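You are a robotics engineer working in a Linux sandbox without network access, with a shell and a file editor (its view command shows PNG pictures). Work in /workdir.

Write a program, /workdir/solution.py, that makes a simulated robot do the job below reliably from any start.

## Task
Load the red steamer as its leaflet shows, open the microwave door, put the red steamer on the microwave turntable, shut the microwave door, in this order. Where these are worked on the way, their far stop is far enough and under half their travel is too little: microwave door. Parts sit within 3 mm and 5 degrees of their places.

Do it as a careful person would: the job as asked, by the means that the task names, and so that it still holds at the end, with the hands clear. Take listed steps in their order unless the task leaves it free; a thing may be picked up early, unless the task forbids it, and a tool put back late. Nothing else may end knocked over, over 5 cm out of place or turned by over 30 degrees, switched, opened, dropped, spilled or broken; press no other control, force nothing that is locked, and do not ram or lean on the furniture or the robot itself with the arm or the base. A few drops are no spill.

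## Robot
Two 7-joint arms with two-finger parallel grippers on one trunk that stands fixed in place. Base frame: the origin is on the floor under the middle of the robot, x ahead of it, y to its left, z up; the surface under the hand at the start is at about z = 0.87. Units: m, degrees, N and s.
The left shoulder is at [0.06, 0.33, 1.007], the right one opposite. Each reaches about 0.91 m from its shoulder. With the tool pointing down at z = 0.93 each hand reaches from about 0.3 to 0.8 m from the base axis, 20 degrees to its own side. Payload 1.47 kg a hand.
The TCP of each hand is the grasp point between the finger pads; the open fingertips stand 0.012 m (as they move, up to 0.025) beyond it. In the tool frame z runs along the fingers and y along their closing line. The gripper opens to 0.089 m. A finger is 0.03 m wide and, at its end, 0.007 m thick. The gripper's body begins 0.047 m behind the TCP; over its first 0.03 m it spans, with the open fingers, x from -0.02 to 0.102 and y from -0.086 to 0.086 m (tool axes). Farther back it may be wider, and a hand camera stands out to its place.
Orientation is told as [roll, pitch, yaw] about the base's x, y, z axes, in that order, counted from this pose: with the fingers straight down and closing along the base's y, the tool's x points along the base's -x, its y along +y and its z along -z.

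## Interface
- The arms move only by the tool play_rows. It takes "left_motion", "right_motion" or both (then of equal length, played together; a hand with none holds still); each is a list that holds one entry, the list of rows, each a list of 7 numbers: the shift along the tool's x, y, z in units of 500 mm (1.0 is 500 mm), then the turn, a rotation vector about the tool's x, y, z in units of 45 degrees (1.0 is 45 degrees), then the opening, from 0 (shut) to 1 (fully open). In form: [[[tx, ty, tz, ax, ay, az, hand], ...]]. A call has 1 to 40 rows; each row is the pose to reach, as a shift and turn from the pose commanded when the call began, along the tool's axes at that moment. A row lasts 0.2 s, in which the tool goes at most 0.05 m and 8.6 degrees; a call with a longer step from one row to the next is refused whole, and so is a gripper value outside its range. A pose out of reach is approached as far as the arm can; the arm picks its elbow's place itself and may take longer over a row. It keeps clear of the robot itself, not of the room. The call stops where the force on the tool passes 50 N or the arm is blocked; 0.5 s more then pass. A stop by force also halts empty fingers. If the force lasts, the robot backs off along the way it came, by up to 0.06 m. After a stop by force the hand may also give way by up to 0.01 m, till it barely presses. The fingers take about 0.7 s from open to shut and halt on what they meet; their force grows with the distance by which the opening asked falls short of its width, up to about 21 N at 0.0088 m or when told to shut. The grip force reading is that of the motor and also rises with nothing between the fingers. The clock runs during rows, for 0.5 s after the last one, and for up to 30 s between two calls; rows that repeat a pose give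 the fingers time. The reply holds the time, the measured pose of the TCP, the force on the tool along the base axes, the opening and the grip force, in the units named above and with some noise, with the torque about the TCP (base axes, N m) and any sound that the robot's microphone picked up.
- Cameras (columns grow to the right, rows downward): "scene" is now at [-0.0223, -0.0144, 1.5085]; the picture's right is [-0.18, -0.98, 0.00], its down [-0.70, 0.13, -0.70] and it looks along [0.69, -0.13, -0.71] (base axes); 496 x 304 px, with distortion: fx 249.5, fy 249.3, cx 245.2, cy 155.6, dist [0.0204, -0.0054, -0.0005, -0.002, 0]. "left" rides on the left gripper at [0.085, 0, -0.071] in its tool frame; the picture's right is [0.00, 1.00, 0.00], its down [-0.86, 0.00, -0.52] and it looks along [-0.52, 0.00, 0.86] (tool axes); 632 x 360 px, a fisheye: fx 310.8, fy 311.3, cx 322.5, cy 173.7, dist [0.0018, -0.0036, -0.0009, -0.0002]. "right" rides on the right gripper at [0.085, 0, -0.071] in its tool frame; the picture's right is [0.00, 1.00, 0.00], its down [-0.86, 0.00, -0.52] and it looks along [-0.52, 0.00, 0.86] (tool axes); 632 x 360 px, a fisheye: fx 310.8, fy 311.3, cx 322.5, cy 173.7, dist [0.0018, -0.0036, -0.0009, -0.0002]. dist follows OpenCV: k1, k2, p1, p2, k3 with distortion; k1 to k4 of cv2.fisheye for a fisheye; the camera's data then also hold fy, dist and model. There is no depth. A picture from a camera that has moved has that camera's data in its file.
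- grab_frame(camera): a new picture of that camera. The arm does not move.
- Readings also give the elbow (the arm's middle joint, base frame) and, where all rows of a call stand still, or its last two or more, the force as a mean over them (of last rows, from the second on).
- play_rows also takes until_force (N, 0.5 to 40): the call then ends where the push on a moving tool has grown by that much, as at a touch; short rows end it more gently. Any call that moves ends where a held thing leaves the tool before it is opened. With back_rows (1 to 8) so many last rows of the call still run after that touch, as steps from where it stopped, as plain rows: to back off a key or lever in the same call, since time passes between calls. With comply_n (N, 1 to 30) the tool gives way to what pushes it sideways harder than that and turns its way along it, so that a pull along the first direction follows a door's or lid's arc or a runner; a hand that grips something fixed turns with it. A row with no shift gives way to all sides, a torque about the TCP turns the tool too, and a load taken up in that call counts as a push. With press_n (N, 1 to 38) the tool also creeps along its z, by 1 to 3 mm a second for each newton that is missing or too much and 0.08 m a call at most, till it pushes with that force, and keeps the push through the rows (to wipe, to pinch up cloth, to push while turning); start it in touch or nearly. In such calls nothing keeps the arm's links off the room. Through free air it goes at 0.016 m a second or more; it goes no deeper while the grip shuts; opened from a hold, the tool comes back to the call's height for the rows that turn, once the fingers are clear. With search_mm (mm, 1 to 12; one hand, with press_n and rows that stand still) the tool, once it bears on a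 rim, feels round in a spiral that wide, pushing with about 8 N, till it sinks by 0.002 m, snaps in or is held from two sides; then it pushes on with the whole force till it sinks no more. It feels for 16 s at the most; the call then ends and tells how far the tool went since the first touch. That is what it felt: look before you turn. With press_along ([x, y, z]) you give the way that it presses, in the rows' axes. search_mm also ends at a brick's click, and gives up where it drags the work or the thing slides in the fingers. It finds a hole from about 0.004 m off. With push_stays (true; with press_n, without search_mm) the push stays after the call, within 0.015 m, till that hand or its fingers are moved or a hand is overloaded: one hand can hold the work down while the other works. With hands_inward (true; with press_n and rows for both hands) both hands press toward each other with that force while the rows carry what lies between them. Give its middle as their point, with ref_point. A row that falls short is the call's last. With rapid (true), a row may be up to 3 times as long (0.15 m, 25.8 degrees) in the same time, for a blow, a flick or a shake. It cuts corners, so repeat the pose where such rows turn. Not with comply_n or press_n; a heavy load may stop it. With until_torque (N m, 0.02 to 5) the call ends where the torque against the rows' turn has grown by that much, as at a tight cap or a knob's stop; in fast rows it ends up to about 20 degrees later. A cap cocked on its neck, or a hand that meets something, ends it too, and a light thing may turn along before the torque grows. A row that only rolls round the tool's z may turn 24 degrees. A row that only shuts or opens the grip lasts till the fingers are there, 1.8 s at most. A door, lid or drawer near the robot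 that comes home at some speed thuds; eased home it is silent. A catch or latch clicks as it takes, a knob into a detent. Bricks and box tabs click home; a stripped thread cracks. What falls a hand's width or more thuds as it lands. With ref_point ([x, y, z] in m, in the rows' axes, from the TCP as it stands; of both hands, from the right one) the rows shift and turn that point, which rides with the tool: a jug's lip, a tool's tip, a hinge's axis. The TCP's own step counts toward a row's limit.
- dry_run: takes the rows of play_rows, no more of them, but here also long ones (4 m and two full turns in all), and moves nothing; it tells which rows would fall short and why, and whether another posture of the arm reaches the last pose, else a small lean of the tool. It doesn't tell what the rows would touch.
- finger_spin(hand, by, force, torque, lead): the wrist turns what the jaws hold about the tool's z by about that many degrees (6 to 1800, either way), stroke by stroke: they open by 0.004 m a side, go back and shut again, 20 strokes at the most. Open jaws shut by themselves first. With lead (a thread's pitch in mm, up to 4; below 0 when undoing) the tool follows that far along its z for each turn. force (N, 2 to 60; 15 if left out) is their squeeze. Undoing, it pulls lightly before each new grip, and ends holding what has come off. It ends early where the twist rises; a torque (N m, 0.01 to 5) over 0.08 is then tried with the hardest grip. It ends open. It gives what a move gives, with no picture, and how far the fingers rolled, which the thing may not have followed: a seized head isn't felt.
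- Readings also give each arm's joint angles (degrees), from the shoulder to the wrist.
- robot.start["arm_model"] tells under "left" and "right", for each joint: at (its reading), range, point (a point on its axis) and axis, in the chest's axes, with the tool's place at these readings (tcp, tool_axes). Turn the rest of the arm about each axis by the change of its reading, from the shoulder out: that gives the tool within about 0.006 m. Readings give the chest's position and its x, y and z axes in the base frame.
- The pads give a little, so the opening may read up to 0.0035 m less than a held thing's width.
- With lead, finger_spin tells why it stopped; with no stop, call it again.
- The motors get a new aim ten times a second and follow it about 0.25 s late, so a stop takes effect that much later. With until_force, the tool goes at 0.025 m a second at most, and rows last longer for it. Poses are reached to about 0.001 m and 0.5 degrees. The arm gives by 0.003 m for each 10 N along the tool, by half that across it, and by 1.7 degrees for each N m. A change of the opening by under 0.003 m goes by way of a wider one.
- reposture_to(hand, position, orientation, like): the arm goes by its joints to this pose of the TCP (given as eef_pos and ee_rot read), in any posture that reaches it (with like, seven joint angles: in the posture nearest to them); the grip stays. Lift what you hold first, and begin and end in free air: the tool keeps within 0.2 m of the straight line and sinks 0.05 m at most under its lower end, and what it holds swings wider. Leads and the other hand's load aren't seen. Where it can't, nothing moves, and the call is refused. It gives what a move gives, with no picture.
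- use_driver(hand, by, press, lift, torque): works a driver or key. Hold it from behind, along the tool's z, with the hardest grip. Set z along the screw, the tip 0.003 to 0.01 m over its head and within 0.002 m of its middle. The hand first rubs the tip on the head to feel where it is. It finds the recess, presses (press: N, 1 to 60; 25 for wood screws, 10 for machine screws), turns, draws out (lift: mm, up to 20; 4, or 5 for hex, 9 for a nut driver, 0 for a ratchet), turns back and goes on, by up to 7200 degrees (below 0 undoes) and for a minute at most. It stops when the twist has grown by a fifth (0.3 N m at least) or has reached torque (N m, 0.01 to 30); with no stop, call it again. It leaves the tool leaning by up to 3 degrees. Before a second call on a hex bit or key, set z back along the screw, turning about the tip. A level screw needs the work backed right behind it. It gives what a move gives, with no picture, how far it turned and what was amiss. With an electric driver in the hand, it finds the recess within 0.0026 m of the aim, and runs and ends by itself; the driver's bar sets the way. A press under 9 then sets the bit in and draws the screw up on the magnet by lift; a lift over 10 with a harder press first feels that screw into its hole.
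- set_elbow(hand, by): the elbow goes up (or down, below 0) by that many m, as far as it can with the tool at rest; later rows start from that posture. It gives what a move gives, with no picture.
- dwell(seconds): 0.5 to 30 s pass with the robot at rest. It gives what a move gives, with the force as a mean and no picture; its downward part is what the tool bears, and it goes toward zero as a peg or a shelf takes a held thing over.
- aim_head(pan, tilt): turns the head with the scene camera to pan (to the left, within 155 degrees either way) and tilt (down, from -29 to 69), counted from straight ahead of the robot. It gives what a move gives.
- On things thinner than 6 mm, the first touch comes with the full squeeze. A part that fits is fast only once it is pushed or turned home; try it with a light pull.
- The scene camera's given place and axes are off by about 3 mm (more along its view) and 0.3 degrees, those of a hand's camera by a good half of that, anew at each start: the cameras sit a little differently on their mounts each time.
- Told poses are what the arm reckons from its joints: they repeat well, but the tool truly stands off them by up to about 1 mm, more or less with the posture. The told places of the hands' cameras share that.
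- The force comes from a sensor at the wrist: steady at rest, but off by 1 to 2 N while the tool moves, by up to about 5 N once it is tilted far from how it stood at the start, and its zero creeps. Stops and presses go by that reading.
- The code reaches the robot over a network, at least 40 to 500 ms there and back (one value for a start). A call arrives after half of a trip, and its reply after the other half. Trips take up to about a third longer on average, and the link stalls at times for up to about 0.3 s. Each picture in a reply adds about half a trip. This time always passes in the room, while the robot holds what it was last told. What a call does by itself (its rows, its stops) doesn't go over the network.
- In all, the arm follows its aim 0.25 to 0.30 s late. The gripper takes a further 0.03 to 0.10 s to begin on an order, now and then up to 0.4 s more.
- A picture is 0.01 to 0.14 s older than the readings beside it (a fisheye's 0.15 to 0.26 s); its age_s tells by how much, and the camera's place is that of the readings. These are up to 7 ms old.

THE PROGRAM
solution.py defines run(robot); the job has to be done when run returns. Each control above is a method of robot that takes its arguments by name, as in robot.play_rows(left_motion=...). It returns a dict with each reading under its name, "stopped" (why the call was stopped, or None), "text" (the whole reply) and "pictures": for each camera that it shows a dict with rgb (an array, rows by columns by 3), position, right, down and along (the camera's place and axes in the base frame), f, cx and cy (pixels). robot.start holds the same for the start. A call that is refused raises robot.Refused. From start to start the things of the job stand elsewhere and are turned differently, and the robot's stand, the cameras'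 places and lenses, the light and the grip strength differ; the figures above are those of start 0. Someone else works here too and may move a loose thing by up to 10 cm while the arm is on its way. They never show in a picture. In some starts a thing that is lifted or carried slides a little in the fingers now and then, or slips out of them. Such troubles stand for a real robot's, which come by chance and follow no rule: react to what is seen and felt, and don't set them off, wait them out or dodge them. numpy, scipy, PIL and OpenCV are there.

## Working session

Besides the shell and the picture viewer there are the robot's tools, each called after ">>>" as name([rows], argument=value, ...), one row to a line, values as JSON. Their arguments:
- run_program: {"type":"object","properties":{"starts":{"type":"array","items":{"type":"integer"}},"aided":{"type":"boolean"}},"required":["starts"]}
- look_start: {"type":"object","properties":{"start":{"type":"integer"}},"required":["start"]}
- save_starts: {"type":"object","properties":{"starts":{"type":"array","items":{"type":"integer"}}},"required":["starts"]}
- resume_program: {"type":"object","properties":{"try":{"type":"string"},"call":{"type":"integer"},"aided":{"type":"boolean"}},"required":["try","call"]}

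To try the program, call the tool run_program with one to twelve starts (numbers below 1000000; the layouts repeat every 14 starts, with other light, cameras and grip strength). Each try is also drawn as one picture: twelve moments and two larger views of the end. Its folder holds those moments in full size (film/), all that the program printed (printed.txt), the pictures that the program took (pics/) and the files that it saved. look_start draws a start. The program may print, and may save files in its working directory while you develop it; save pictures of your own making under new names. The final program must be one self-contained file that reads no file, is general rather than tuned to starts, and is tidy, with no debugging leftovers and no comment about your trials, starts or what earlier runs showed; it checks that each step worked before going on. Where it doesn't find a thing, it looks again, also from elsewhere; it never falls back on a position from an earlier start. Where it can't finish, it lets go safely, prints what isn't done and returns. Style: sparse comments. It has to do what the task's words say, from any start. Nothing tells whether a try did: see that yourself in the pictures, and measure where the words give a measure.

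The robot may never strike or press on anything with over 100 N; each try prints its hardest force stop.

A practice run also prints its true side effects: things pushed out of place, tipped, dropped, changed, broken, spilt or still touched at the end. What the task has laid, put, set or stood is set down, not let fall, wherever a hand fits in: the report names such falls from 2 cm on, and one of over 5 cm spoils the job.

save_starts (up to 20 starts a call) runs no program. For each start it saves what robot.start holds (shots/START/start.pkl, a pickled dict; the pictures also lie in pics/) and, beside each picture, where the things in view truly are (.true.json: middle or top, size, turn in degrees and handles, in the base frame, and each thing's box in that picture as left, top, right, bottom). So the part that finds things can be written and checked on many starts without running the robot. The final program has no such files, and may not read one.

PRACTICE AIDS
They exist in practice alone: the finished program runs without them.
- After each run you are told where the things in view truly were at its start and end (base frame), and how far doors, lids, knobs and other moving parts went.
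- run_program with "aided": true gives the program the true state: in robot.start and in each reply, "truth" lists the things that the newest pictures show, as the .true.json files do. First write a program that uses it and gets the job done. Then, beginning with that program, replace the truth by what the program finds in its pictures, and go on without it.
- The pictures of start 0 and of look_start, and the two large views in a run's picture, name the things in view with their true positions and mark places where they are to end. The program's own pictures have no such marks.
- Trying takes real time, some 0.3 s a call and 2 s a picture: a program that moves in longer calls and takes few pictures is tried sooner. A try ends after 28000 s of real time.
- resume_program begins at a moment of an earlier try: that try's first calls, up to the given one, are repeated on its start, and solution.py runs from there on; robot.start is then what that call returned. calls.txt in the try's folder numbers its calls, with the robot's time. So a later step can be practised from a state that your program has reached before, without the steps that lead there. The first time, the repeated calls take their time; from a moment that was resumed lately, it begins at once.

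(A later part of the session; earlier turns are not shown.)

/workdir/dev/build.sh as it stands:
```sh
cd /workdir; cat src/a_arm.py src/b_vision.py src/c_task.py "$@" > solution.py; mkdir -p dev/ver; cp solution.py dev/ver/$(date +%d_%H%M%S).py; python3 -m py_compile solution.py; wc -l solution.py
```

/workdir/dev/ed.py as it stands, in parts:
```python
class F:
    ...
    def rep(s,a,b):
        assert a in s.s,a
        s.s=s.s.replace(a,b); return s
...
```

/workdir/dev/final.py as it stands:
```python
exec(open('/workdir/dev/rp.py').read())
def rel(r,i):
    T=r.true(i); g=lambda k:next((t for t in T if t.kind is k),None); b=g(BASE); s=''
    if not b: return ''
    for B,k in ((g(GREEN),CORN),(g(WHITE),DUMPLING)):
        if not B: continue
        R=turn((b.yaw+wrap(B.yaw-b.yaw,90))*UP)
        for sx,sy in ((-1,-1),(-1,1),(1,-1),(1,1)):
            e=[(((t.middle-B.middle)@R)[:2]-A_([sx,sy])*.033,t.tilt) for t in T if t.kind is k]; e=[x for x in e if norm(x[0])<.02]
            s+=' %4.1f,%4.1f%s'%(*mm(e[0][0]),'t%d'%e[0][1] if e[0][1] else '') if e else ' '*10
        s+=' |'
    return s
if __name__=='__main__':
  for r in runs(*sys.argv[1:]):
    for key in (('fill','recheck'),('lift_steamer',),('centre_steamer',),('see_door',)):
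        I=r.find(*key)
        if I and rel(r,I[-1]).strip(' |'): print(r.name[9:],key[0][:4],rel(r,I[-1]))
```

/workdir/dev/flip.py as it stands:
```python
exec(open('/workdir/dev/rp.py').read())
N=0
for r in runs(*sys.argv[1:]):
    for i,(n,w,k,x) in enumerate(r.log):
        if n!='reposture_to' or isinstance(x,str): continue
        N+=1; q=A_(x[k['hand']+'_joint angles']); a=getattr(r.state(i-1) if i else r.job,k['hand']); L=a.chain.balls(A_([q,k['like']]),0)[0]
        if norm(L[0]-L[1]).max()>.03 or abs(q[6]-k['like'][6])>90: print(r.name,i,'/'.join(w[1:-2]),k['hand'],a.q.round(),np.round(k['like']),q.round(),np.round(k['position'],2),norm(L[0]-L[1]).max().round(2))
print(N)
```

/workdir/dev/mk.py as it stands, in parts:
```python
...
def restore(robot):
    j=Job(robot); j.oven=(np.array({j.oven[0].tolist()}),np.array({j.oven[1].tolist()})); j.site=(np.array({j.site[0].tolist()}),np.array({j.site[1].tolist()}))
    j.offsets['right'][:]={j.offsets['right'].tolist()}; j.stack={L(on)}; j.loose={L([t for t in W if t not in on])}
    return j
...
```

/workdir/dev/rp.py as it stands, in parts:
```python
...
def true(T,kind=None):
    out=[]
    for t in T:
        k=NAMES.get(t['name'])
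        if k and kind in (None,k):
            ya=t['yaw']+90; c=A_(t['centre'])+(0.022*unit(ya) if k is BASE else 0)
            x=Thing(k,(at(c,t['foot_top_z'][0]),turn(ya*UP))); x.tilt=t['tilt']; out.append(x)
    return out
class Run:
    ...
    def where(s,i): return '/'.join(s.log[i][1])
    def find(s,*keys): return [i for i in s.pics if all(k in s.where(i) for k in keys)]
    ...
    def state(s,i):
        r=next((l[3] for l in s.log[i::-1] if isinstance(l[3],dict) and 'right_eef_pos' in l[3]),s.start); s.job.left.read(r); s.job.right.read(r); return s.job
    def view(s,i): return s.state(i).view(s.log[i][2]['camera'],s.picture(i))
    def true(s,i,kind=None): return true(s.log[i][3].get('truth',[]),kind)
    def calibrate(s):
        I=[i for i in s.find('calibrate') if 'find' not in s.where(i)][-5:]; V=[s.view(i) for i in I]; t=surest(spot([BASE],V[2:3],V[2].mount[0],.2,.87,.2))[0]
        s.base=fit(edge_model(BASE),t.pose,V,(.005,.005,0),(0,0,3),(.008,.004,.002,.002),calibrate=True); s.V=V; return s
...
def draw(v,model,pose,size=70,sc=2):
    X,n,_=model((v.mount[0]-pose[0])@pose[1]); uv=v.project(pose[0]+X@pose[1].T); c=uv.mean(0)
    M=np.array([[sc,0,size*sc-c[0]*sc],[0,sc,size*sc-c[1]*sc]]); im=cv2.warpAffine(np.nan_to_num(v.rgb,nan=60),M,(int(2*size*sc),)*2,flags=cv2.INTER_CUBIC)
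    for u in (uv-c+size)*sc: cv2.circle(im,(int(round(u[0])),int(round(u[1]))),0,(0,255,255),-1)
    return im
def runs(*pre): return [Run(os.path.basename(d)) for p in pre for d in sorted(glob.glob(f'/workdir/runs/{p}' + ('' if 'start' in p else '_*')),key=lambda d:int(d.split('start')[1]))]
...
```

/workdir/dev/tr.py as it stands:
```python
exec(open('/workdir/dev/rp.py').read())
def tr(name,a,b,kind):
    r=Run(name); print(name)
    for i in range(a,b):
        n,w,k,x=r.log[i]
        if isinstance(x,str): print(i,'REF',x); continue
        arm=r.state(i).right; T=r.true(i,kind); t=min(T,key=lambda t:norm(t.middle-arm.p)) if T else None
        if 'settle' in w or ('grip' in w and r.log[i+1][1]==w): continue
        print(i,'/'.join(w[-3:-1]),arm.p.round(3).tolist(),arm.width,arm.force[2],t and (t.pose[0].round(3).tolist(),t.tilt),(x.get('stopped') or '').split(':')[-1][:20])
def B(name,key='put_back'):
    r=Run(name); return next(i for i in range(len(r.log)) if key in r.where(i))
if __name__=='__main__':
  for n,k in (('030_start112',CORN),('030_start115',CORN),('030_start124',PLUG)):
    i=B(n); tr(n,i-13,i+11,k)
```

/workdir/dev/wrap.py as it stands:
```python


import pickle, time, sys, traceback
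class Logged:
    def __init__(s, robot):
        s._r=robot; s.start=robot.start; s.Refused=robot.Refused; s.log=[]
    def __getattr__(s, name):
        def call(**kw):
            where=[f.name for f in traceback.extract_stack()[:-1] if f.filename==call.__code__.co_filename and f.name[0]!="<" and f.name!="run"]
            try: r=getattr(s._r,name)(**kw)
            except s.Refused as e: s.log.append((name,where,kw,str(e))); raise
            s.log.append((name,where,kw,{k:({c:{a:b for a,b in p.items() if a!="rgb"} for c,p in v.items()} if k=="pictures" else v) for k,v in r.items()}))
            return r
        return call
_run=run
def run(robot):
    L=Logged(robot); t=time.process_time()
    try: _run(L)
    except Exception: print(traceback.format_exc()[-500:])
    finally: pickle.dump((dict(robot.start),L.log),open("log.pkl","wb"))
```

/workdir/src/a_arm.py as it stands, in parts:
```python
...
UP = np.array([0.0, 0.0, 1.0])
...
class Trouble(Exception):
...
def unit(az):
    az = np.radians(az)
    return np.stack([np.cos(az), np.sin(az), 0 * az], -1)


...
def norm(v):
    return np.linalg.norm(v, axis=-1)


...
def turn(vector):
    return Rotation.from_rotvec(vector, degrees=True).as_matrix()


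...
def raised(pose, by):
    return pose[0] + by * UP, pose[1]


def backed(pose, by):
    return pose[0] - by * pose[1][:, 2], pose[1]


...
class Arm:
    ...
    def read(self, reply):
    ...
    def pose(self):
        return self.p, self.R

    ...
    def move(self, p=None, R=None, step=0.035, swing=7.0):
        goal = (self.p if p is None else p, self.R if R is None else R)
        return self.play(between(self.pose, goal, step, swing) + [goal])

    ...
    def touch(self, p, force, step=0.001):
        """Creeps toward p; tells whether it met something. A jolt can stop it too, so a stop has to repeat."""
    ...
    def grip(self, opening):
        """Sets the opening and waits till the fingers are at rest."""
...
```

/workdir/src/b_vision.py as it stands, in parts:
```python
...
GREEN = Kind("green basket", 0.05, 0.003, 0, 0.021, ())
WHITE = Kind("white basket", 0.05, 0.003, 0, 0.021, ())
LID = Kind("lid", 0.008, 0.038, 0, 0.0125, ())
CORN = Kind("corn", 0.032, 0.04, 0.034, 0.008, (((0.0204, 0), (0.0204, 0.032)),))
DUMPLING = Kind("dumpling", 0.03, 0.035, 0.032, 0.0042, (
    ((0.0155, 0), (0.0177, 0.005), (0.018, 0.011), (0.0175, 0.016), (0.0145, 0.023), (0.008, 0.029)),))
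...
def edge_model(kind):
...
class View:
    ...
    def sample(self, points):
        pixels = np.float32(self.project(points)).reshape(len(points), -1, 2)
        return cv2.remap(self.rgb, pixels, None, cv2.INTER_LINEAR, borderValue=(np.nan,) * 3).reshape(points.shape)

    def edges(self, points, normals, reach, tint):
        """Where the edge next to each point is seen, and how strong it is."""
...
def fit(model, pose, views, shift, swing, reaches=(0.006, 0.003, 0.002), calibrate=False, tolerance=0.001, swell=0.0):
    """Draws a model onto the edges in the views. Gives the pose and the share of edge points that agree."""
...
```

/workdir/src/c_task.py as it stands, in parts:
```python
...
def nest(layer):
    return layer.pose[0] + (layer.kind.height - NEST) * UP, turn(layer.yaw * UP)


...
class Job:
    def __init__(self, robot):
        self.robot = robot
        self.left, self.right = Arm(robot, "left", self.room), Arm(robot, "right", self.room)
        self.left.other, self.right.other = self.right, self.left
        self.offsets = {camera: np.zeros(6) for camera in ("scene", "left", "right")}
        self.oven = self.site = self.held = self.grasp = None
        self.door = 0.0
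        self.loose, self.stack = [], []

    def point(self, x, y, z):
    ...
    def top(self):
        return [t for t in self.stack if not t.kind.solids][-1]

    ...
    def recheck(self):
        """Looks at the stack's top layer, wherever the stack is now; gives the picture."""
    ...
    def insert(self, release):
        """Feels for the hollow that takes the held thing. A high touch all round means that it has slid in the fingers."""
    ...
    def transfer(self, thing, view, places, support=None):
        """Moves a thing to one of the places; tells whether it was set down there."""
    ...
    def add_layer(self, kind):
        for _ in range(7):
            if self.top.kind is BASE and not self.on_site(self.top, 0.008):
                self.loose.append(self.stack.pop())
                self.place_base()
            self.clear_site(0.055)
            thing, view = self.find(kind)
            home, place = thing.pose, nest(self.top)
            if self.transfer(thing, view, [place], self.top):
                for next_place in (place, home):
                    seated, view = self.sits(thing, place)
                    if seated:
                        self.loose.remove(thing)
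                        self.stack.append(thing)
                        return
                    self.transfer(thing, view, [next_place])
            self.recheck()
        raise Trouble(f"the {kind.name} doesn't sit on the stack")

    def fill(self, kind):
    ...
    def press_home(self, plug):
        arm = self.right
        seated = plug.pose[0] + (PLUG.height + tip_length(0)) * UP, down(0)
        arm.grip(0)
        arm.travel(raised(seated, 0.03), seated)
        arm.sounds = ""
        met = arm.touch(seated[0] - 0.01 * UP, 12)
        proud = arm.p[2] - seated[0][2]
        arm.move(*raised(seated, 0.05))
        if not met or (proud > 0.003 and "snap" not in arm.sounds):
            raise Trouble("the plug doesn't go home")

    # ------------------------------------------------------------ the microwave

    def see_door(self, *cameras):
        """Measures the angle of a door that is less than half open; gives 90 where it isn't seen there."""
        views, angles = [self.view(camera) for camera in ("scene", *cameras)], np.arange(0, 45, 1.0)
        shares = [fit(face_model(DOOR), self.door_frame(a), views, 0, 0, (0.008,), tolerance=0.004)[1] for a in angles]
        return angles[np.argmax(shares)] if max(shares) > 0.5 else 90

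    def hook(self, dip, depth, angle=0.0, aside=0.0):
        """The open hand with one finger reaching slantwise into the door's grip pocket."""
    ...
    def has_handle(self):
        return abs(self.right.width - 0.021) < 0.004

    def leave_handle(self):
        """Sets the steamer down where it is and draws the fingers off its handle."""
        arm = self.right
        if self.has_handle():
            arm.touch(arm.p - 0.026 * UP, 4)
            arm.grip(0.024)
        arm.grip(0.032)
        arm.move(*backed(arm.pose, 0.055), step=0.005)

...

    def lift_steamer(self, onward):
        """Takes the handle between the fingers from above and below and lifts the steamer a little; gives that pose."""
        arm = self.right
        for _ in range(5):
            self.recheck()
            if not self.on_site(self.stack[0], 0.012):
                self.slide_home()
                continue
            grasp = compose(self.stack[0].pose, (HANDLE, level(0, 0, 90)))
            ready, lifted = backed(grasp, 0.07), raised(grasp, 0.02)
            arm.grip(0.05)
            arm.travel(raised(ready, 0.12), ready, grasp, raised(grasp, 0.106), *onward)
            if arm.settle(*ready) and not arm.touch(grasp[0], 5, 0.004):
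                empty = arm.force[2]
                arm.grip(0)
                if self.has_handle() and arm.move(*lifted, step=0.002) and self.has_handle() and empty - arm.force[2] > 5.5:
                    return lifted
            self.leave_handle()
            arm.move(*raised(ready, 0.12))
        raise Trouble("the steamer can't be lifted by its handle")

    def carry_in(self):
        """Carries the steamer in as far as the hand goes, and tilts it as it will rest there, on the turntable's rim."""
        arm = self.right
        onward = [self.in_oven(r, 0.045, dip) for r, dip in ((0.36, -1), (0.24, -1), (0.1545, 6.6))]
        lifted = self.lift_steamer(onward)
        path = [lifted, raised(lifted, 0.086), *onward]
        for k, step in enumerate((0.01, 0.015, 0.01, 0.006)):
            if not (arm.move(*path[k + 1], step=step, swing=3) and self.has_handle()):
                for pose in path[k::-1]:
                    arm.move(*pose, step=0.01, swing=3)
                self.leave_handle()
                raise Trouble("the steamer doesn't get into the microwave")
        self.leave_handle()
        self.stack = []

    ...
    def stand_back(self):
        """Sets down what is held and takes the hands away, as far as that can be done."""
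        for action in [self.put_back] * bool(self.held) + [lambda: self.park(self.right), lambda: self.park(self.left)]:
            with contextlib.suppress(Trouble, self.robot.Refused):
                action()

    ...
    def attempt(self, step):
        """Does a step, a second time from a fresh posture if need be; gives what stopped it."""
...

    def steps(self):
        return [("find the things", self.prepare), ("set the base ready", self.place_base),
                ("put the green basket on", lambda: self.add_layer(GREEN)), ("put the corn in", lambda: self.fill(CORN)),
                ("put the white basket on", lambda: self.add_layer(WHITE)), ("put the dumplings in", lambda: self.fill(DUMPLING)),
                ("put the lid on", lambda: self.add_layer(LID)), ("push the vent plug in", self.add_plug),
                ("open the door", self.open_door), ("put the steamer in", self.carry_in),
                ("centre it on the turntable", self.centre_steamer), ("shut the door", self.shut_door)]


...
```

```bash
cd /workdir && export OMP_NUM_THREADS=1 && cat > /tmp/a.py <<'E'
__name__='x'
exec(open('/workdir/dev/tr.py').read())
r=Run('034_start136')
for i in [*range(329,338),*range(390,396),*range(445,451)]:
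    n,w,k,x=r.log[i]
    if isinstance(x,str): print(i,'REF',x); continue
    tag='/'.join(w[-3:-1])
    arm=r.state(i).right; T=r.true(i,DUMPLING)
    print(i,tag,x.get('time_s'),arm.p.round(3).tolist(),arm.width,x.get('right_gripper_force'),[t.pose[0].round(3).tolist() for t in T if t.pose[0][0]>.45],(x.get('stopped') or '')[:70],x['text'].partition('heard')[2][:30], arm.q if 'travel' in tag else '')
# all dumpling transfers in runs 026,030,034: when lost
for r in runs('026','030','034'):
    s=''
    for i,(n,w,k,x) in enumerate(r.log):
        if isinstance(x,str) or 'right_width' not in x: continue
        tag='/'.join(w[-3:-1])
        if tag=='pick/grip' and r.log[i+1][1]!=w and .03<x['right_width']<.036:
            j=i; G=[]
            while 'let_go' not in r.where(j):
                y=r.log[j][3]
                if isinstance(y,dict) and 'right_gripper_force' in y and r.log[j][0]!='grab_frame': G.append(y['right_gripper_force'])
                j+=1
            s+=' ['+' '.join('%.1f'%g for g in G[:4])+' .. %.1f]'%G[-3]
    print(r.name[4:],s)
E
python3 /tmp/a.py
```

```text
329 pick/travel 569.9 [0.608, -0.366, 0.961] 0.0487 0.0 [[0.605, -0.184, 0.874], [0.605, -0.245, 0.874], [0.605, -0.306, 0.874], [0.552, -0.345, 0.874]]   [ -3.7  15.5  -0.1  98.4   0.   66.  -48.7]
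330 settle/move 571.1 [0.608, -0.366, 0.961] 0.0487 0.0 [[0.605, -0.184, 0.874], [0.605, -0.245, 0.874], [0.605, -0.306, 0.874], [0.539, -0.34, 0.874]]   
331 transfer/pick None [0.608, -0.366, 0.961] 0.0487 None [[0.605, -0.184, 0.874], [0.605, -0.245, 0.874], [0.605, -0.306, 0.874], [0.539, -0.34, 0.874]]   
332 pick/touch 575.2 [0.608, -0.366, 0.904] 0.0487 0.0 [[0.605, -0.184, 0.874], [0.605, -0.245, 0.874], [0.605, -0.306, 0.874], [0.539, -0.34, 0.874]]   
333 settle/move 576.3 [0.609, -0.366, 0.904] 0.0487 0.1 [[0.605, -0.184, 0.874], [0.605, -0.245, 0.874], [0.605, -0.306, 0.874], [0.539, -0.34, 0.874]]   
334 settle/move 577.5 [0.608, -0.366, 0.904] 0.0487 0.1 [[0.605, -0.184, 0.874], [0.605, -0.245, 0.874], [0.605, -0.306, 0.874], [0.539, -0.34, 0.874]]   
335 pick/grip 578.8 [0.608, -0.366, 0.904] 0.0317 0.0 [[0.605, -0.184, 0.874], [0.605, -0.245, 0.874], [0.605, -0.306, 0.874], [0.539, -0.34, 0.874]]   
336 pick/grip 580.0 [0.608, -0.366, 0.904] 0.0317 0.1 [[0.605, -0.184, 0.874], [0.605, -0.245, 0.874], [0.605, -0.306, 0.874], [0.539, -0.34, 0.874]]   
337 put/move 582.1 [0.608, -0.366, 0.974] 0.0317 0.0 [[0.605, -0.184, 0.874], [0.605, -0.245, 0.874], [0.605, -0.306, 0.874], [0.539, -0.34, 0.874]]   
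390 settle/move 668.8 [0.61, -0.245, 0.904] 0.0487 0.0 [[0.605, -0.184, 0.874], [0.605, -0.245, 0.874], [0.539, -0.34, 0.874]]   
391 pick/grip 670.2 [0.61, -0.245, 0.904] 0.0324 1.6 [[0.605, -0.184, 0.874], [0.606, -0.246, 0.874], [0.539, -0.34, 0.874]]   
392 pick/grip 671.3 [0.61, -0.245, 0.904] 0.0324 1.4 [[0.605, -0.184, 0.874], [0.606, -0.246, 0.874], [0.539, -0.34, 0.874]]   
393 put/move 673.5 [0.61, -0.244, 0.971] 0.0319 0.1 [[0.605, -0.184, 0.874], [0.604, -0.247, 0.874], [0.539, -0.34, 0.874]] stopped in row 7 (right hand): the held thing left the tool; the comma  
394 put/move 674.6 [0.609, -0.245, 0.974] 0.0319 0.1 [[0.605, -0.184, 0.874], [0.604, -0.247, 0.874], [0.539, -0.34, 0.874]]   
395 put/travel 676.9 [0.318, -0.295, 1.052] 0.0319 0.1 [[0.605, -0.184, 0.874], [0.604, -0.247, 0.874], [0.539, -0.34, 0.874]]   [  7.7 -43.9   0.  139.5   0.1  84.1 -36.5]
445 pick/grip 759.9 [0.601, -0.25, 0.904] 0.0324 1.6 [[0.604, -0.248, 0.874], [0.539, -0.34, 0.874]]   
446 pick/grip 761.1 [0.601, -0.25, 0.904] 0.0324 1.5 [[0.604, -0.248, 0.874], [0.539, -0.34, 0.874]]   
447 put/move 763.2 [0.601, -0.25, 0.975] 0.0324 1.1 [[0.604, -0.248, 0.945], [0.539, -0.34, 0.874]]   
448 put/travel 765.5 [0.385, -0.295, 1.052] 0.0319 0.0 [[0.583, -0.262, 0.874], [0.539, -0.34, 0.874]] stopped (right hand): the held thing left the tool; the commanded pose  [  5.5 -30.5   0.4 131.3   0.5  78.4  49.5]
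449 put/travel 766.5 [0.38, -0.295, 1.052] 0.0319 0.0 [[0.583, -0.262, 0.874], [0.539, -0.34, 0.874]]   [  5.  -31.1   1.  131.6   0.3  79.3  51.3]
450 put/still_there None [0.38, -0.295, 1.052] 0.0319 None [[0.583, -0.262, 0.874], [0.539, -0.34, 0.874]]   
start98  [1.6 1.4 1.8 1.5 .. 1.7] [2.1 1.8 1.2 1.3 .. 1.0] [1.5 1.6 1.6 1.3 .. 1.8] [1.7 1.0 1.2 1.4 .. 1.3]
start99  [1.8 1.2 1.3 1.2 .. 1.7] [1.3 0.7 1.0 1.1 .. 1.4] [1.1 1.6 1.4 1.7 .. 2.0] [1.2 1.3 1.5 2.0 .. 1.1]
start100  [1.5 2.0 1.2 1.4 .. 1.8] [1.7 1.6 1.6 1.2 .. 1.6] [1.9 1.4 1.6 1.6 .. 1.9] [1.8 1.1 1.2 1.4 .. 1.0] [1.5 1.1 1.3 1.0 .. 0.9]
start101  [1.3 1.3 1.2 0.9 .. 1.0] [1.8 1.9 2.3 1.9 .. 1.3] [1.5 1.7 1.7 0.9 .. 0.8] [1.3 1.3 1.4 1.3 .. 1.1]
start102  [1.7 1.1 0.9 2.3 .. 1.6] [2.0 1.6 1.6 1.9 .. 1.6] [1.5 1.0 1.5 1.1 .. 1.4] [1.5 1.6 1.3 2.0 .. 1.0]
start104  [1.7 1.7 1.9 0.7 .. 1.2] [1.6 1.7 1.8 1.9 .. 1.5] [0.5 1.0 1.3 1.4 .. 0.8] [1.3 0.6 1.0 1.7 .. 0.6]
start105  [1.4 1.4 1.3 1.5 .. 1.3] [1.7 2.0 1.5 1.4 .. 1.5] [1.6 1.8 1.4 1.6 .. 2.0] [1.7 2.3 2.0 2.1 .. 2.1]
start107 
start108  [1.1 1.1 1.2 1.1 .. 0.9] [1.8 1.2 0.7 1.5 .. 1.3] [0.6 1.7 1.5 1.0 .. 0.7] [2.0 1.6 1.2 1.9 .. 1.6]
start109  [1.3 1.1 0.6 1.6 .. 1.5] [2.5 1.9 2.5 2.6 .. 1.8] [0.7 1.5 1.7 1.4 .. 1.4] [1.6 2.1 1.6 1.1 .. 1.6]
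start110  [1.9 2.1 1.8 1.9 .. 1.7] [1.9 2.0 2.2 1.8 .. 1.3] [1.0 1.6 1.6 1.4 .. 1.6] [1.6 1.5 1.1 1.5 .. 1.1]
start111  [1.7 1.4 1.8 1.4 .. 1.1] [1.6 1.6 1.3 1.4 .. 1.5] [2.1 1.7 1.7 1.5 .. 1.6] [1.4 1.6 1.7 1.4 .. 1.4]
start112  [1.7 1.6 2.4 1.6 .. 1.8] [1.4 1.7 0.8 1.1 .. 1.1] [1.4 1.4 1.5 1.4 .. 1.4] [1.7 1.6 1.7 1.4 .. 1.1]
start113  [1.8 1.6 1.4 1.4 .. 1.7] [1.2 1.5 2.0 1.7 .. 1.6] [1.6 1.4 1.4 1.3 .. 1.7] [1.2 2.0 0.8 1.4 .. 1.4]
start114  [1.2 1.2 1.2 1.1 .. 1.6] [1.6 0.9 1.4 1.0 .. 1.5] [2.2 1.7 1.4 1.5 .. 1.3] [1.6 1.2 1.0 1.1 .. 1.3]
start115  [1.5 1.3 0.8 1.1 .. 1.1] [1.6 1.4 1.7 1.8 .. 1.8] [1.3 1.1 0.8 1.4 .. 1.2] [1.3 1.3 1.6 1.2 .. 1.6]
start116  [1.6 1.2 1.4 1.8 .. 0.9] [2.0 1.6 1.7 1.5 .. 1.9] [1.0 1.6 2.0 1.1 .. 0.9] [1.1 0.9 1.6 1.6 .. 1.2]
start117  [1.6 1.6 1.3 1.7 .. 1.4] [1.3 0.9 1.2 1.6 .. 1.2] [2.0 1.9 1.5 1.4 .. 1.5] [1.1 1.2 1.4 0.7 .. 1.7]
start118  [1.7 1.0 0.8 1.5 .. 1.1] [1.4 1.6 1.2 1.3 .. 1.2] [1.7 1.7 1.4 1.5 .. 1.0] [1.1 1.5 1.6 1.7 .. 1.0]
start120  [1.1 0.8 1.2 1.5 .. 0.7] [1.6 1.8 1.6 1.4 .. 1.0] [1.6 1.2 1.1 1.7 .. 1.6] [1.3 1.3 1.3 1.2 .. 0.9] [1.6 0.8 1.1 0.7 .. 1.4]
start121  [1.9 1.9 2.3 2.1 .. 1.9] [1.9 1.0 0.7 1.9 .. 1.2] [1.9 2.4 1.7 1.9 .. 1.6] [1.9 1.5 1.5 1.3 .. 1.5] [0.9 1.2 1.1 0.9 .. 1.3]
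start123  [1.7 1.0 1.7 1.0 .. 1.4] [1.7 1.4 1.3 1.1 .. 1.6] [0.8 1.4 1.3 1.4 .. 1.2] [1.7 1.4 1.1 1.3 .. 0.7]
start124  [1.7 1.8 1.3 1.1 .. 1.7] [1.5 1.5 1.9 1.3 .. 1.6] [0.8 1.1 1.2 1.4 .. 1.6] [0.9 1.9 1.3 1.7 .. 1.5]
start125  [1.6 1.9 1.4 1.5 .. 1.8] [1.0 1.7 1.5 0.8 .. 1.2] [1.5 1.5 1.0 1.4 .. 1.7] [1.7 1.7 1.1 1.8 .. 1.1]
start126  [2.2 1.2 1.8 2.0 .. 1.4] [1.2 1.2 1.7 1.1 .. 1.6] [2.1 2.5 2.3 2.0 .. 2.0] [1.8 1.3 1.4 1.3 .. 1.5]
start127  [1.4 1.1 1.2 1.5 .. 1.2] [1.6 1.4 1.6 1.3 .. 1.3] [0.9 1.5 1.2 1.1 .. 1.4] [2.2 1.8 1.7 2.1 .. 1.5]
start128  [2.3 2.0 1.7 2.3 .. 2.4] [1.6 1.4 1.7 1.6 .. 1.7] [1.9 1.1 0.8 1.2 .. 1.0] [1.5 3.3 1.3 2.4 .. 1.9]
start129  [2.0 2.2 1.9 2.0 .. 2.0] [2.1 1.5 1.2 1.5 .. 2.2] [1.7 1.6 1.1 1.4 .. 2.0] [1.5 1.3 1.4 1.3 .. 1.2]
start131  [1.5 1.4 1.9 1.9 .. 1.7] [1.2 1.7 2.1 1.4 .. 1.5] [1.6 1.3 2.1 1.3 .. 1.5] [0.9 0.9 1.4 1.3 .. 1.2]
start132  [1.3 1.7 1.4 1.1 .. 1.3] [1.4 1.0 1.5 1.7 .. 1.3] [1.2 1.2 1.2 1.0 .. 1.5] [1.3 2.0 1.5 1.6 .. 1.5]
start133  [1.6 1.1 1.7 2.0 .. 0.8] [1.3 1.3 1.1 1.0 .. 0.8] [1.5 1.6 1.5 1.2 .. 1.5] [1.0 1.4 1.5 1.6 .. 1.1]
start134  [1.6 1.1 1.3 1.8 .. 1.5] [1.1 1.1 1.5 1.2 .. 1.2] [1.4 0.8 1.7 1.3 .. 0.9] [1.8 1.2 1.7 2.1 .. 0.9]
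start135  [1.0 1.8 1.6 0.9 .. 1.5] [1.7 1.2 1.2 1.8 .. 1.3] [1.8 1.7 1.3 1.6 .. 1.4] [1.4 1.2 1.5 1.4 .. 0.9]
start136  [0.1 0.0 0.0 0.0 .. 0.0] [1.3 1.6 1.0 1.0 .. 1.5] [1.4 0.1 0.1 0.1 .. 0.0] [1.1 1.0 1.0 1.8 .. 1.7] [1.5 1.1 0.0 0.0 .. 0.0] [1.1 2.3 1.8 1.7 .. 2.1] [1.2 0.8 1.3 1.3 .. 0.9]
start138  [1.6 1.5 1.4 2.2 .. 1.3] [1.4 1.0 1.3 1.3 .. 1.2] [1.8 1.4 1.5 2.3 .. 1.7] [1.3 1.7 1.6 1.4 .. 1.2]
start139  [1.7 1.9 1.7 1.8 .. 1.9] [0.8 1.7 0.9 1.7 .. 1.7] [1.9 1.9 1.3 1.4 .. 2.0] [1.1 0.9 1.6 1.3 .. 1.0]
```

```bash
cd /workdir && export OMP_NUM_THREADS=1 && cat dev/ed.py && cat > /tmp/e.py <<'E'
exec(open('/workdir/dev/ed.py').read())
with F(C) as f:
    f.rep('''        self.door = 0.0
        self.loose, self.stack = [], []
''','''        self.door, self.jolted = 0.0, False
        self.loose, self.stack, self.homes = [], [], {}
''')
    f.rep('''            home, place = thing.pose, nest(self.top)
            if self.transfer(thing, view, [place], self.top):
                for next_place in (place, home):
''','''            self.homes[kind], place = thing.pose, nest(self.top)
            if self.transfer(thing, view, [place], self.top):
                for next_place in (place, self.homes[kind]):
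''')
    f.rep('''    # ------------------------------------------------------------ the microwave
''','''    def reload(self):
        """Opens the steamer again after a jolt, seats the food that has shifted, and closes it."""
        for _ in range(6):
            layer = self.top
            if layer.kind is GREEN:
                for _, step in self.filling():
                    step()
                self.jolted = False
                return
            if self.transfer(layer, self.recheck(), [self.homes[layer.kind]]):
                del self.stack[self.stack.index(layer):]
                self.loose.insert(0, layer)
        raise Trouble(f"the {self.top.kind.name} doesn't come off the stack")

    # ------------------------------------------------------------ the microwave
''')
    f.rep('''        return abs(self.right.width - 0.021) < 0.004
''','''        """A steamer that sags forces the fingers apart."""
        return abs(self.right.width - 0.021) < 0.0018
''')
    f.rep('''        if self.has_handle():
            arm.touch(arm.p - 0.026 * UP, 4)
''','''        if arm.width > arm.opening + 0.01:
            arm.touch(arm.p - 0.026 * UP, 4)
''')
    f.rep('''    def lift_steamer(self, onward):
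        """Takes the handle between the fingers from above and below and lifts the steamer a little; gives that pose."""
''','''    def take_handle(self, onward):
        """Takes the handle between the fingers from above and below; gives the tool's pose."""
''')
    f.rep('''            ready, lifted = backed(grasp, 0.07), raised(grasp, 0.02)
''','''            ready = backed(grasp, 0.07)
''')
    f.rep('''                empty = arm.force[2]
                arm.grip(0)
                if self.has_handle() and arm.move(*lifted, step=0.002) and self.has_handle() and empty - arm.force[2] > 5.5:
                    return lifted
''','''                arm.grip(0)
                if self.has_handle():
                    return grasp
''')
    f.rep('''"the steamer can't be lifted by its handle"''','''"the steamer's handle doesn't come between the fingers"''')
    f.rep('''        lifted = self.lift_steamer(onward)
        path = [lifted, raised(lifted, 0.086), *onward]
        for k, step in enumerate((0.01, 0.015, 0.01, 0.006)):
            if not (arm.move(*path[k + 1], step=step, swing=3) and self.has_handle()):
                for pose in path[k::-1]:
                    arm.move(*pose, step=0.01, swing=3)
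                self.leave_handle()
                raise Trouble("the steamer doesn't get into the microwave")
''','''        if self.jolted:
            self.reload()
        grasp = self.take_handle(onward)
        path = [raised(grasp, 0.02), raised(grasp, 0.106), *onward]
        for k, step in enumerate((0.002, 0.01, 0.015, 0.01, 0.006)):
            if not (arm.move(*path[k], step=step, swing=3) and self.has_handle()):
                self.jolted = True
                for pose in reversed(path[:k]):
                    arm.move(*pose, step=0.006, swing=3)
                self.leave_handle()
                raise Trouble("the steamer doesn't get into the microwave")
''')
    f.rep('''    def steps(self):
        return [("find the things", self.prepare), ("set the base ready", self.place_base),
                ("put the green basket on", lambda: self.add_layer(GREEN)), ("put the corn in", lambda: self.fill(CORN)),
                ("put the white basket on", lambda: self.add_layer(WHITE)), ("put the dumplings in", lambda: self.fill(DUMPLING)),
                ("put the lid on", lambda: self.add_layer(LID)), ("push the vent plug in", self.add_plug),
''','''    def filling(self):
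        return [("put the corn in", lambda: self.fill(CORN)), ("put the white basket on", lambda: self.add_layer(WHITE)),
                ("put the dumplings in", lambda: self.fill(DUMPLING)), ("put the lid on", lambda: self.add_layer(LID)),
                ("push the vent plug in", self.add_plug)]

    def steps(self):
        return [("find the things", self.prepare), ("set the base ready", self.place_base),
                ("put the green basket on", lambda: self.add_layer(GREEN)), *self.filling(),
''')
E
python3 /tmp/e.py; sed -i "s/('lift_steamer',)/('lift_steamer',),('take_handle',)/" dev/final.py; cat dev/story.py; sed -n 498,508p runs/034_start127/calls.txt | cut -c1-150
```

```text
class F:
    def __init__(s,f): s.f='/workdir/'+f; s.s=open(s.f).read()
    def rep(s,a,b):
        assert a in s.s,a
        s.s=s.s.replace(a,b); return s
    def cut(s,a,b,new):
        i=s.s.index(a); j=s.s.index(b,i) if b else len(s.s); s.s=s.s[:i]+new+s.s[j:]; return s
    def __enter__(s): return s
    def __exit__(s,t,*a):
        if t is None: open(s.f,'w').write(s.s)
A,B,C='src/a_arm.py','src/b_vision.py','src/c_task.py'
exec(open('/workdir/dev/rp.py').read())
KEY={'survey':'S','examine':'e','recheck':'r','pick':'P','put':'T','put_back':'B','lower':'L','let_go':'o','calibrate':'c','measure_microwave':'m','measure_edge':'g','see_door':'d','unlatch':'U','push_door':'D','in_hand':'h','look':'l'}
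TOP=('prepare','place_base','add_layer','fill','add_plug','open_door','carry_in','centre_steamer','shut_door','stand_back')
for r in runs(*sys.argv[1:]):
    s='';last=None;top=None
    for i,(n,w,k,x) in enumerate(r.log):
        t=next((a for a in w if a in TOP),None)
        if t!=top: s+=f' |{t}@{i} '; top=t; last=None
        c=[KEY[a] for a in w if a in KEY]; c=[a for a in c if a!='l'] or c; c='B' if 'B' in c else c[-1] if c else '.'
        if c!=last: s+=c; last=c
        if n=='grab_frame' and c in 'erl': last=None
        if isinstance(x,str): s+=f'[REFUSED@{i}]'; continue
        if x.get('stopped') and not ('left the tool' in x['stopped'] and .03<x['right_width']<.036) and 'push' not in x['stopped'] and not ('until_force' in k and 'force' in x['stopped']): s+=f"[{x['stopped'].split(':')[-1][:22]}@{i}]"
        for l in x['text'].split('\n'):
            if 'heard' in l: s+=f'[{l[7:20]}@{i}]'
    print(r.name,s)
498 910.9 s reposture_to
499 912.8 s play_rows
500 917.1 s play_rows
501 918.8 s play_rows
502 920.0 s play_rows
503 923.0 s play_rows
504 925.8 s play_rows
505 928.6 s play_rows
506 934.0 s play_rows
507 935.3 s play_rows
508 936.5 s play_rows
```

```bash
cd /workdir && export OMP_NUM_THREADS=1 && cat > /tmp/body.py <<'E'
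def run(robot):
    j=restore(robot); j.door=99; j.jolted=True; j.homes={WHITE:(np.array([.342,-.696,.874]),turn(-2*UP)), LID:(np.array([.337,-.866,.874]),turn(-2*UP))}
    j.stand_back()
    for name,step in j.steps()[-3:]:
        t=j.attempt(step); print(name, t)
        if t: break
E
python3 dev/mk.py 034_start127 509 /tmp/body.py && sh dev/build.sh dev/exp.py
```

```text
[ 0.2961 -0.3128  0.87  ] -90.19452236213775 ['red base', 'green basket', 'corn', 'corn', 'corn', 'corn', 'white basket', 'dumpling', 'dumpling', 'dumpling', 'dumpling', 'lid', 'vent plug'] 13
1505 solution.py
```

>>> resume_program(try="034_start127", call=510, aided=true)

```text
start 127: the program ran to its end; ended at 1492 s after 288 calls; force stops 0; side effects: none; picture: runs/035_start127/film.png
truly, at the start (base frame, m): red steamer middle [0.343, -0.339, 0.885], turned -88.0 degrees; green steamer basket middle [0.347, -0.526, 0.899], turned -92.0 degrees; corn piece middle [0.489, -0.245, 0.89], turned 23.0 degrees; corn piece middle [0.625, -0.258, 0.89], turned -32.0 degrees; corn piece middle [0.624, -0.381, 0.89], turned -40.0 degrees; corn piece middle [0.668, -0.476, 0.886], turned -90.0 degrees; white steamer basket middle [0.342, -0.696, 0.899], turned -92.0 degrees; dumpling middle [0.555, -0.234, 0.889], turned -90.0 degrees; dumpling middle [0.555, -0.295, 0.889], turned -90.0 degrees; dumpling middle [0.734, -0.308, 0.885], turned -170.0 degrees; dumpling middle [0.555, -0.417, 0.889], turned -90.0 degrees; red steamer lid middle [0.337, -0.866, 0.888], turned -92.0 degrees; white vent plug middle [0.485, -0.314, 0.887], turned 17.0 degrees; microwave door middle [0.638, 0.154, 1.039], turned to 0.0 degrees (shut 0.0, open 100.0); microwave turntable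 top [0.792, 0.157, 0.948], turned -90.0 degrees; power level key middle [0.615, -0.08, 1.096], slid to -0.0 (shut 0.0, open 0.001)
truly, at the end (base frame, m): red steamer middle [0.77, 0.153, 0.963], turned -77.0 degrees; green steamer basket middle [0.79, 0.158, 0.997], turned 13.0 degrees; corn piece middle [0.765, 0.12, 0.998], turned 67.0 degrees; corn piece middle [0.815, 0.197, 0.998], turned 25.0 degrees; corn piece middle [0.831, 0.133, 0.998], turned 111.0 degrees; corn piece middle [0.75, 0.184, 0.998], turned 116.0 degrees; white steamer basket middle [0.79, 0.159, 1.041], turned 103.0 degrees; dumpling middle [0.83, 0.134, 1.041], turned 42.0 degrees; dumpling middle [0.75, 0.185, 1.041], turned 57.0 degrees; dumpling middle [0.766, 0.121, 1.041], turned -131.0 degrees; dumpling middle [0.814, 0.198, 1.041], turned -94.0 degrees; white vent plug middle [0.791, 0.16, 1.089], turned 120.0 degrees; microwave door middle [0.638, 0.154, 1.039], turned to 0.0 degrees (shut 0.0, open 100.0); microwave turntable top [0.792, 0.157, 0.948], turned -90.0 degrees; long steamer tray middle [0.342, -0.696, 0.876], turned -92.0 degrees; mug middle [0.53, -0.54, 0.917], turned -125.0 degrees
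truly, parts that move: microwave door turns from 0 (shut) to 100 (open) degrees: 0 at the start, 0 to 99.4 on the way, 0 at the end; power level key slides from 0 (shut) to 1 (open) mm: -0 at the start, -0 to -0 on the way, -0 at the end; reheat key slides from 0 (shut) to 1 (open) mm: -0 at the start, -0 to -0 on the way, -0 at the end; hot drink key slides from 0 (shut) to 1 (open) mm: -0 at the start, -0 to -0 on the way, -0 at the end; one key slides from 0 (shut) to 1 (open) mm: -0 at the start, -0 to -0 on the way, -0 at the end; eight key slides from 0 (shut) to 1 (open) mm: -0 at the start, -0 to -0 on the way, -0 at the end; steam veg key slides from 0 (shut) to 1 (open) mm: -0 at the start, -0 to -0 on the way, -0 at the end; oats key slides from 0 (shut) to 1 (open) mm: -0 at the start, -0 to -0 on the way, -0 at the end
put the steamer in None
centre it on the turntable None
shut the door None
```

```bash
cd /workdir && export OMP_NUM_THREADS=1 && python3 dev/story.py 035; python3 dev/final.py 035; python3 dev/flip.py 035
```

```text
035_start127  |stand_back@0 . |carry_in@4 rPTLorPTLorPTLorPTLorePTLolrPTLorPTLorePTLolr.r. |centre_steamer@255 . |shut_door@266 .D[click@282].d
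127 fill  -0.0, 1.0 -0.0, 1.0  1.0,-1.0 -0.0,-1.0 | -1.0, 0.0 -0.0, 1.0 -1.0,-1.0 -1.0,-1.0 |
127 take  -0.0, 1.0 -0.0, 1.0  1.0,-1.0 -0.0,-1.0 | -1.0, 0.0 -1.0, 1.0 -1.0,-1.0 -1.0,-1.0 |
127 cent   0.1, 1.6 -0.1, 1.3  1.6, 0.4  0.1,-0.6 |  1.1, 1.4 -0.1, 1.3  0.4,-0.4 -0.8,-0.4 |
127 see_   0.1, 1.6 -0.1, 1.3  1.3,-0.6  0.1,-0.6 |  1.1, 1.4 -0.1, 1.3  0.4,-0.4 -0.8,-0.4 |
47
```

View /workdir/runs/035_start127/film.png

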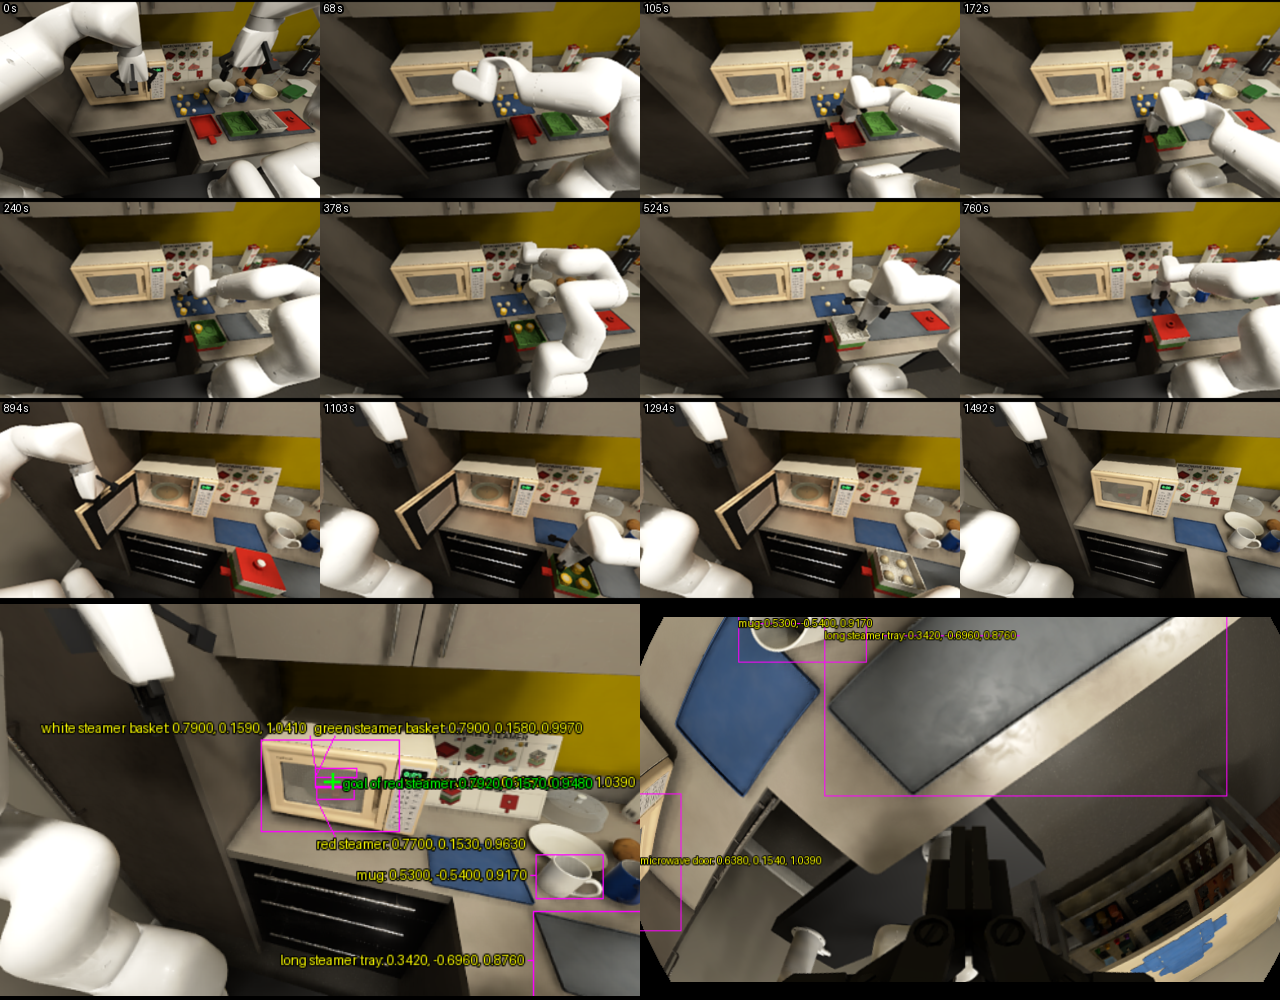

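```bash
cd /workdir && export OMP_NUM_THREADS=1; cat > /tmp/a.py <<'E'
exec(open('/workdir/dev/rp.py').read())
def pl(view,foot):
    rings = np.array([foot + r * unit(np.arange(0, 360, 4.0)) + z * UP for r, z in ((0.009, 0.027), (0.011, 0.026), (0.013, 0.024))])
    grey = np.log(view.sample(rings).mean(-1) + 10).mean(0)
    return norm(np.abs(np.fft.rfft(grey)[10:19]))
ims=[]
for r in runs('034'):
    r.calibrate(); s=''
    for i in r.find('transfer/pick'):
        arm=r.state(i).right; T=[t for t in r.true(i) if t.kind.solids]
        if not .036<arm.width<.056 or 'add_layer' in r.where(i): continue
        p0=max(k for k in r.pics if k<i); T=[t for t in r.true(p0) if t.kind.solids]
        t=min(T,key=lambda t:norm(t.middle-(arm.p+.08*arm.R[:,2]))); far=r.view(p0); v=r.view(i); m=edge_model(t.kind)
        if t.tilt>10: continue
        pose=fit(m,t.pose,[far,v],.003,0,(.003,.002),swell=.0002)[0]
        sh=fit(m,pose,[v],0,0,(.002,))[1]; E=[(pose[0]+.045*unit(a),pose[1]) for a in (45,135,225,315)]
        X,n,ti=m((v.mount[0]-pose[0])@pose[1]); st=lambda q:np.nanmedian(v.edges(q[0]+X@q[1].T,n@q[1].T,.002,ti)[1])
        s+=' %s %.2f/%.2f(%.0f/%.1f)'%(t.kind.name[0],sh,max(fit(m,q,[v],0,0,(.002,))[1] for q in E),st(pose),np.nanmax([st(q) for q in E]))
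        if r.name.endswith('136') and t.kind is DUMPLING: ims.append(draw(v,m,pose))
    print(r.name[9:],s)
cv2.imwrite('/tmp/o.png',np.hstack(ims[:4])[...,::-1])
E
python3 /tmp/a.py 2>/dev/null
```

```text
126  c 0.88/0.02(21/0.3) c 1.00/0.28(16/0.4) c 0.96/0.06(21/0.4) c 1.00/0.06(22/0.3) d 0.96/0.27(45/1.3) d 0.95/0.31(41/2.3) d 0.95/0.43(48/1.9) d 0.96/0.41(51/2.1) v 1.00/0.56(49/2.3)
127  c 0.96/0.07(15/0.3) c 0.95/0.11(21/0.4) c 1.00/0.08(22/0.5) c 1.00/0.07(19/0.5) d 0.95/0.54(41/2.0) d 0.95/0.27(42/1.4) d 0.93/0.47(35/3.3) d 0.98/0.51(16/2.0) v 0.91/0.39(32/3.6)
128  c 0.99/0.00(19/0.5) c 1.00/0.00(16/0.4) c 1.00/0.07(20/0.6) c 1.00/0.06(17/0.3) d 0.95/0.47(36/2.6) d 0.95/0.59(40/1.8) d 0.95/0.64(43/2.9) d 0.98/0.49(12/2.1) v 0.93/0.57(15/2.5)
129  c 0.97/0.03(15/0.4) c 0.00/0.01(0/0.4) c 1.00/0.04(25/0.2) c 0.96/0.07(20/0.4) c 1.00/0.10(30/0.5) d 0.98/0.66(48/5.0) d 0.95/0.48(19/2.1) d 0.93/0.64(20/2.7) d 0.96/0.54(55/2.3) v 1.00/0.61(25/2.9)
131  c 0.97/0.01(24/0.6) c 0.91/0.09(31/0.6) c 1.00/0.11(31/0.9) c 0.99/0.10(25/0.9) d 0.95/0.82(56/3.5) d 0.93/0.71(53/4.1) d 0.96/0.80(29/3.0) d 0.98/0.72(65/3.5) v 0.89/0.74(23/3.2)
132  c 0.96/0.12(19/0.4) c 0.89/0.02(22/0.3) c 1.00/0.08(22/0.4) c 1.00/0.13(18/0.5) d 0.89/0.49(60/2.1) d 0.93/0.43(52/1.7) d 0.95/0.51(52/3.6) d 0.96/0.44(25/1.5) v 1.00/0.55(48/2.5)
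133  c 0.96/0.07(17/0.5) c 1.00/0.00(16/0.7) c 0.95/0.02(21/0.5) c 0.96/0.07(26/0.6) d 0.93/0.76(50/2.8) d 0.95/0.69(47/16.8) d 0.95/0.62(42/3.0) d 0.98/0.84(22/2.5) v 0.89/0.70(16/3.9)
134  c 1.00/0.01(20/0.4) c 0.99/0.00(14/0.4) c 0.91/0.09(21/0.3) c 1.00/0.13(17/0.4) d 0.77/0.49(41/3.1) d 0.96/0.55(46/2.8) d 0.98/0.66(46/2.2) d 0.98/0.59(19/3.0) v 0.95/0.72(26/2.4)
135  c 1.00/0.00(19/0.3) c 1.00/0.11(19/0.2) c 1.00/0.07(25/0.4) c 1.00/0.06(24/0.3) d 0.95/0.33(43/1.4) d 0.95/0.37(46/2.7) d 0.96/0.36(49/1.6) d 1.00/0.35(25/1.6) v 1.00/0.48(46/1.9)
136  c 0.93/0.05(19/0.5) c 0.72/0.06(19/0.5) c 0.97/0.09(21/0.7) c 0.97/0.10(16/0.4) c 1.00/0.03(15/0.4) d 0.58/0.62(2/2.2) d 0.98/0.61(39/3.0) d 0.96/0.55(40/2.9) d 0.96/0.57(48/2.5) d 0.98/0.59(40/2.2) d 0.95/0.64(41/3.5) d 0.95/0.70(41/2.4) v 0.96/0.62(33/3.6)
138  c 0.96/0.09(25/0.6) c 0.97/0.06(25/0.5) c 1.00/0.08(20/0.5) c 0.99/0.12(21/0.7) d 0.96/0.71(22/5.1) d 0.88/0.67(40/3.4) d 0.96/0.71(50/2.7) d 0.98/0.77(57/2.9) v 1.00/0.77(16/3.1)
139  c 0.99/0.07(16/0.3) c 0.99/0.04(27/0.5) c 1.00/0.02(28/0.2) c 0.00/0.01(0/0.3) c 1.00/0.02(24/0.5) d 0.89/0.37(50/2.3) d 0.93/0.50(53/1.8) d 0.96/0.38(18/1.7) d 0.95/0.39(20/2.0) v 0.91/0.55(49/1.7)
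```

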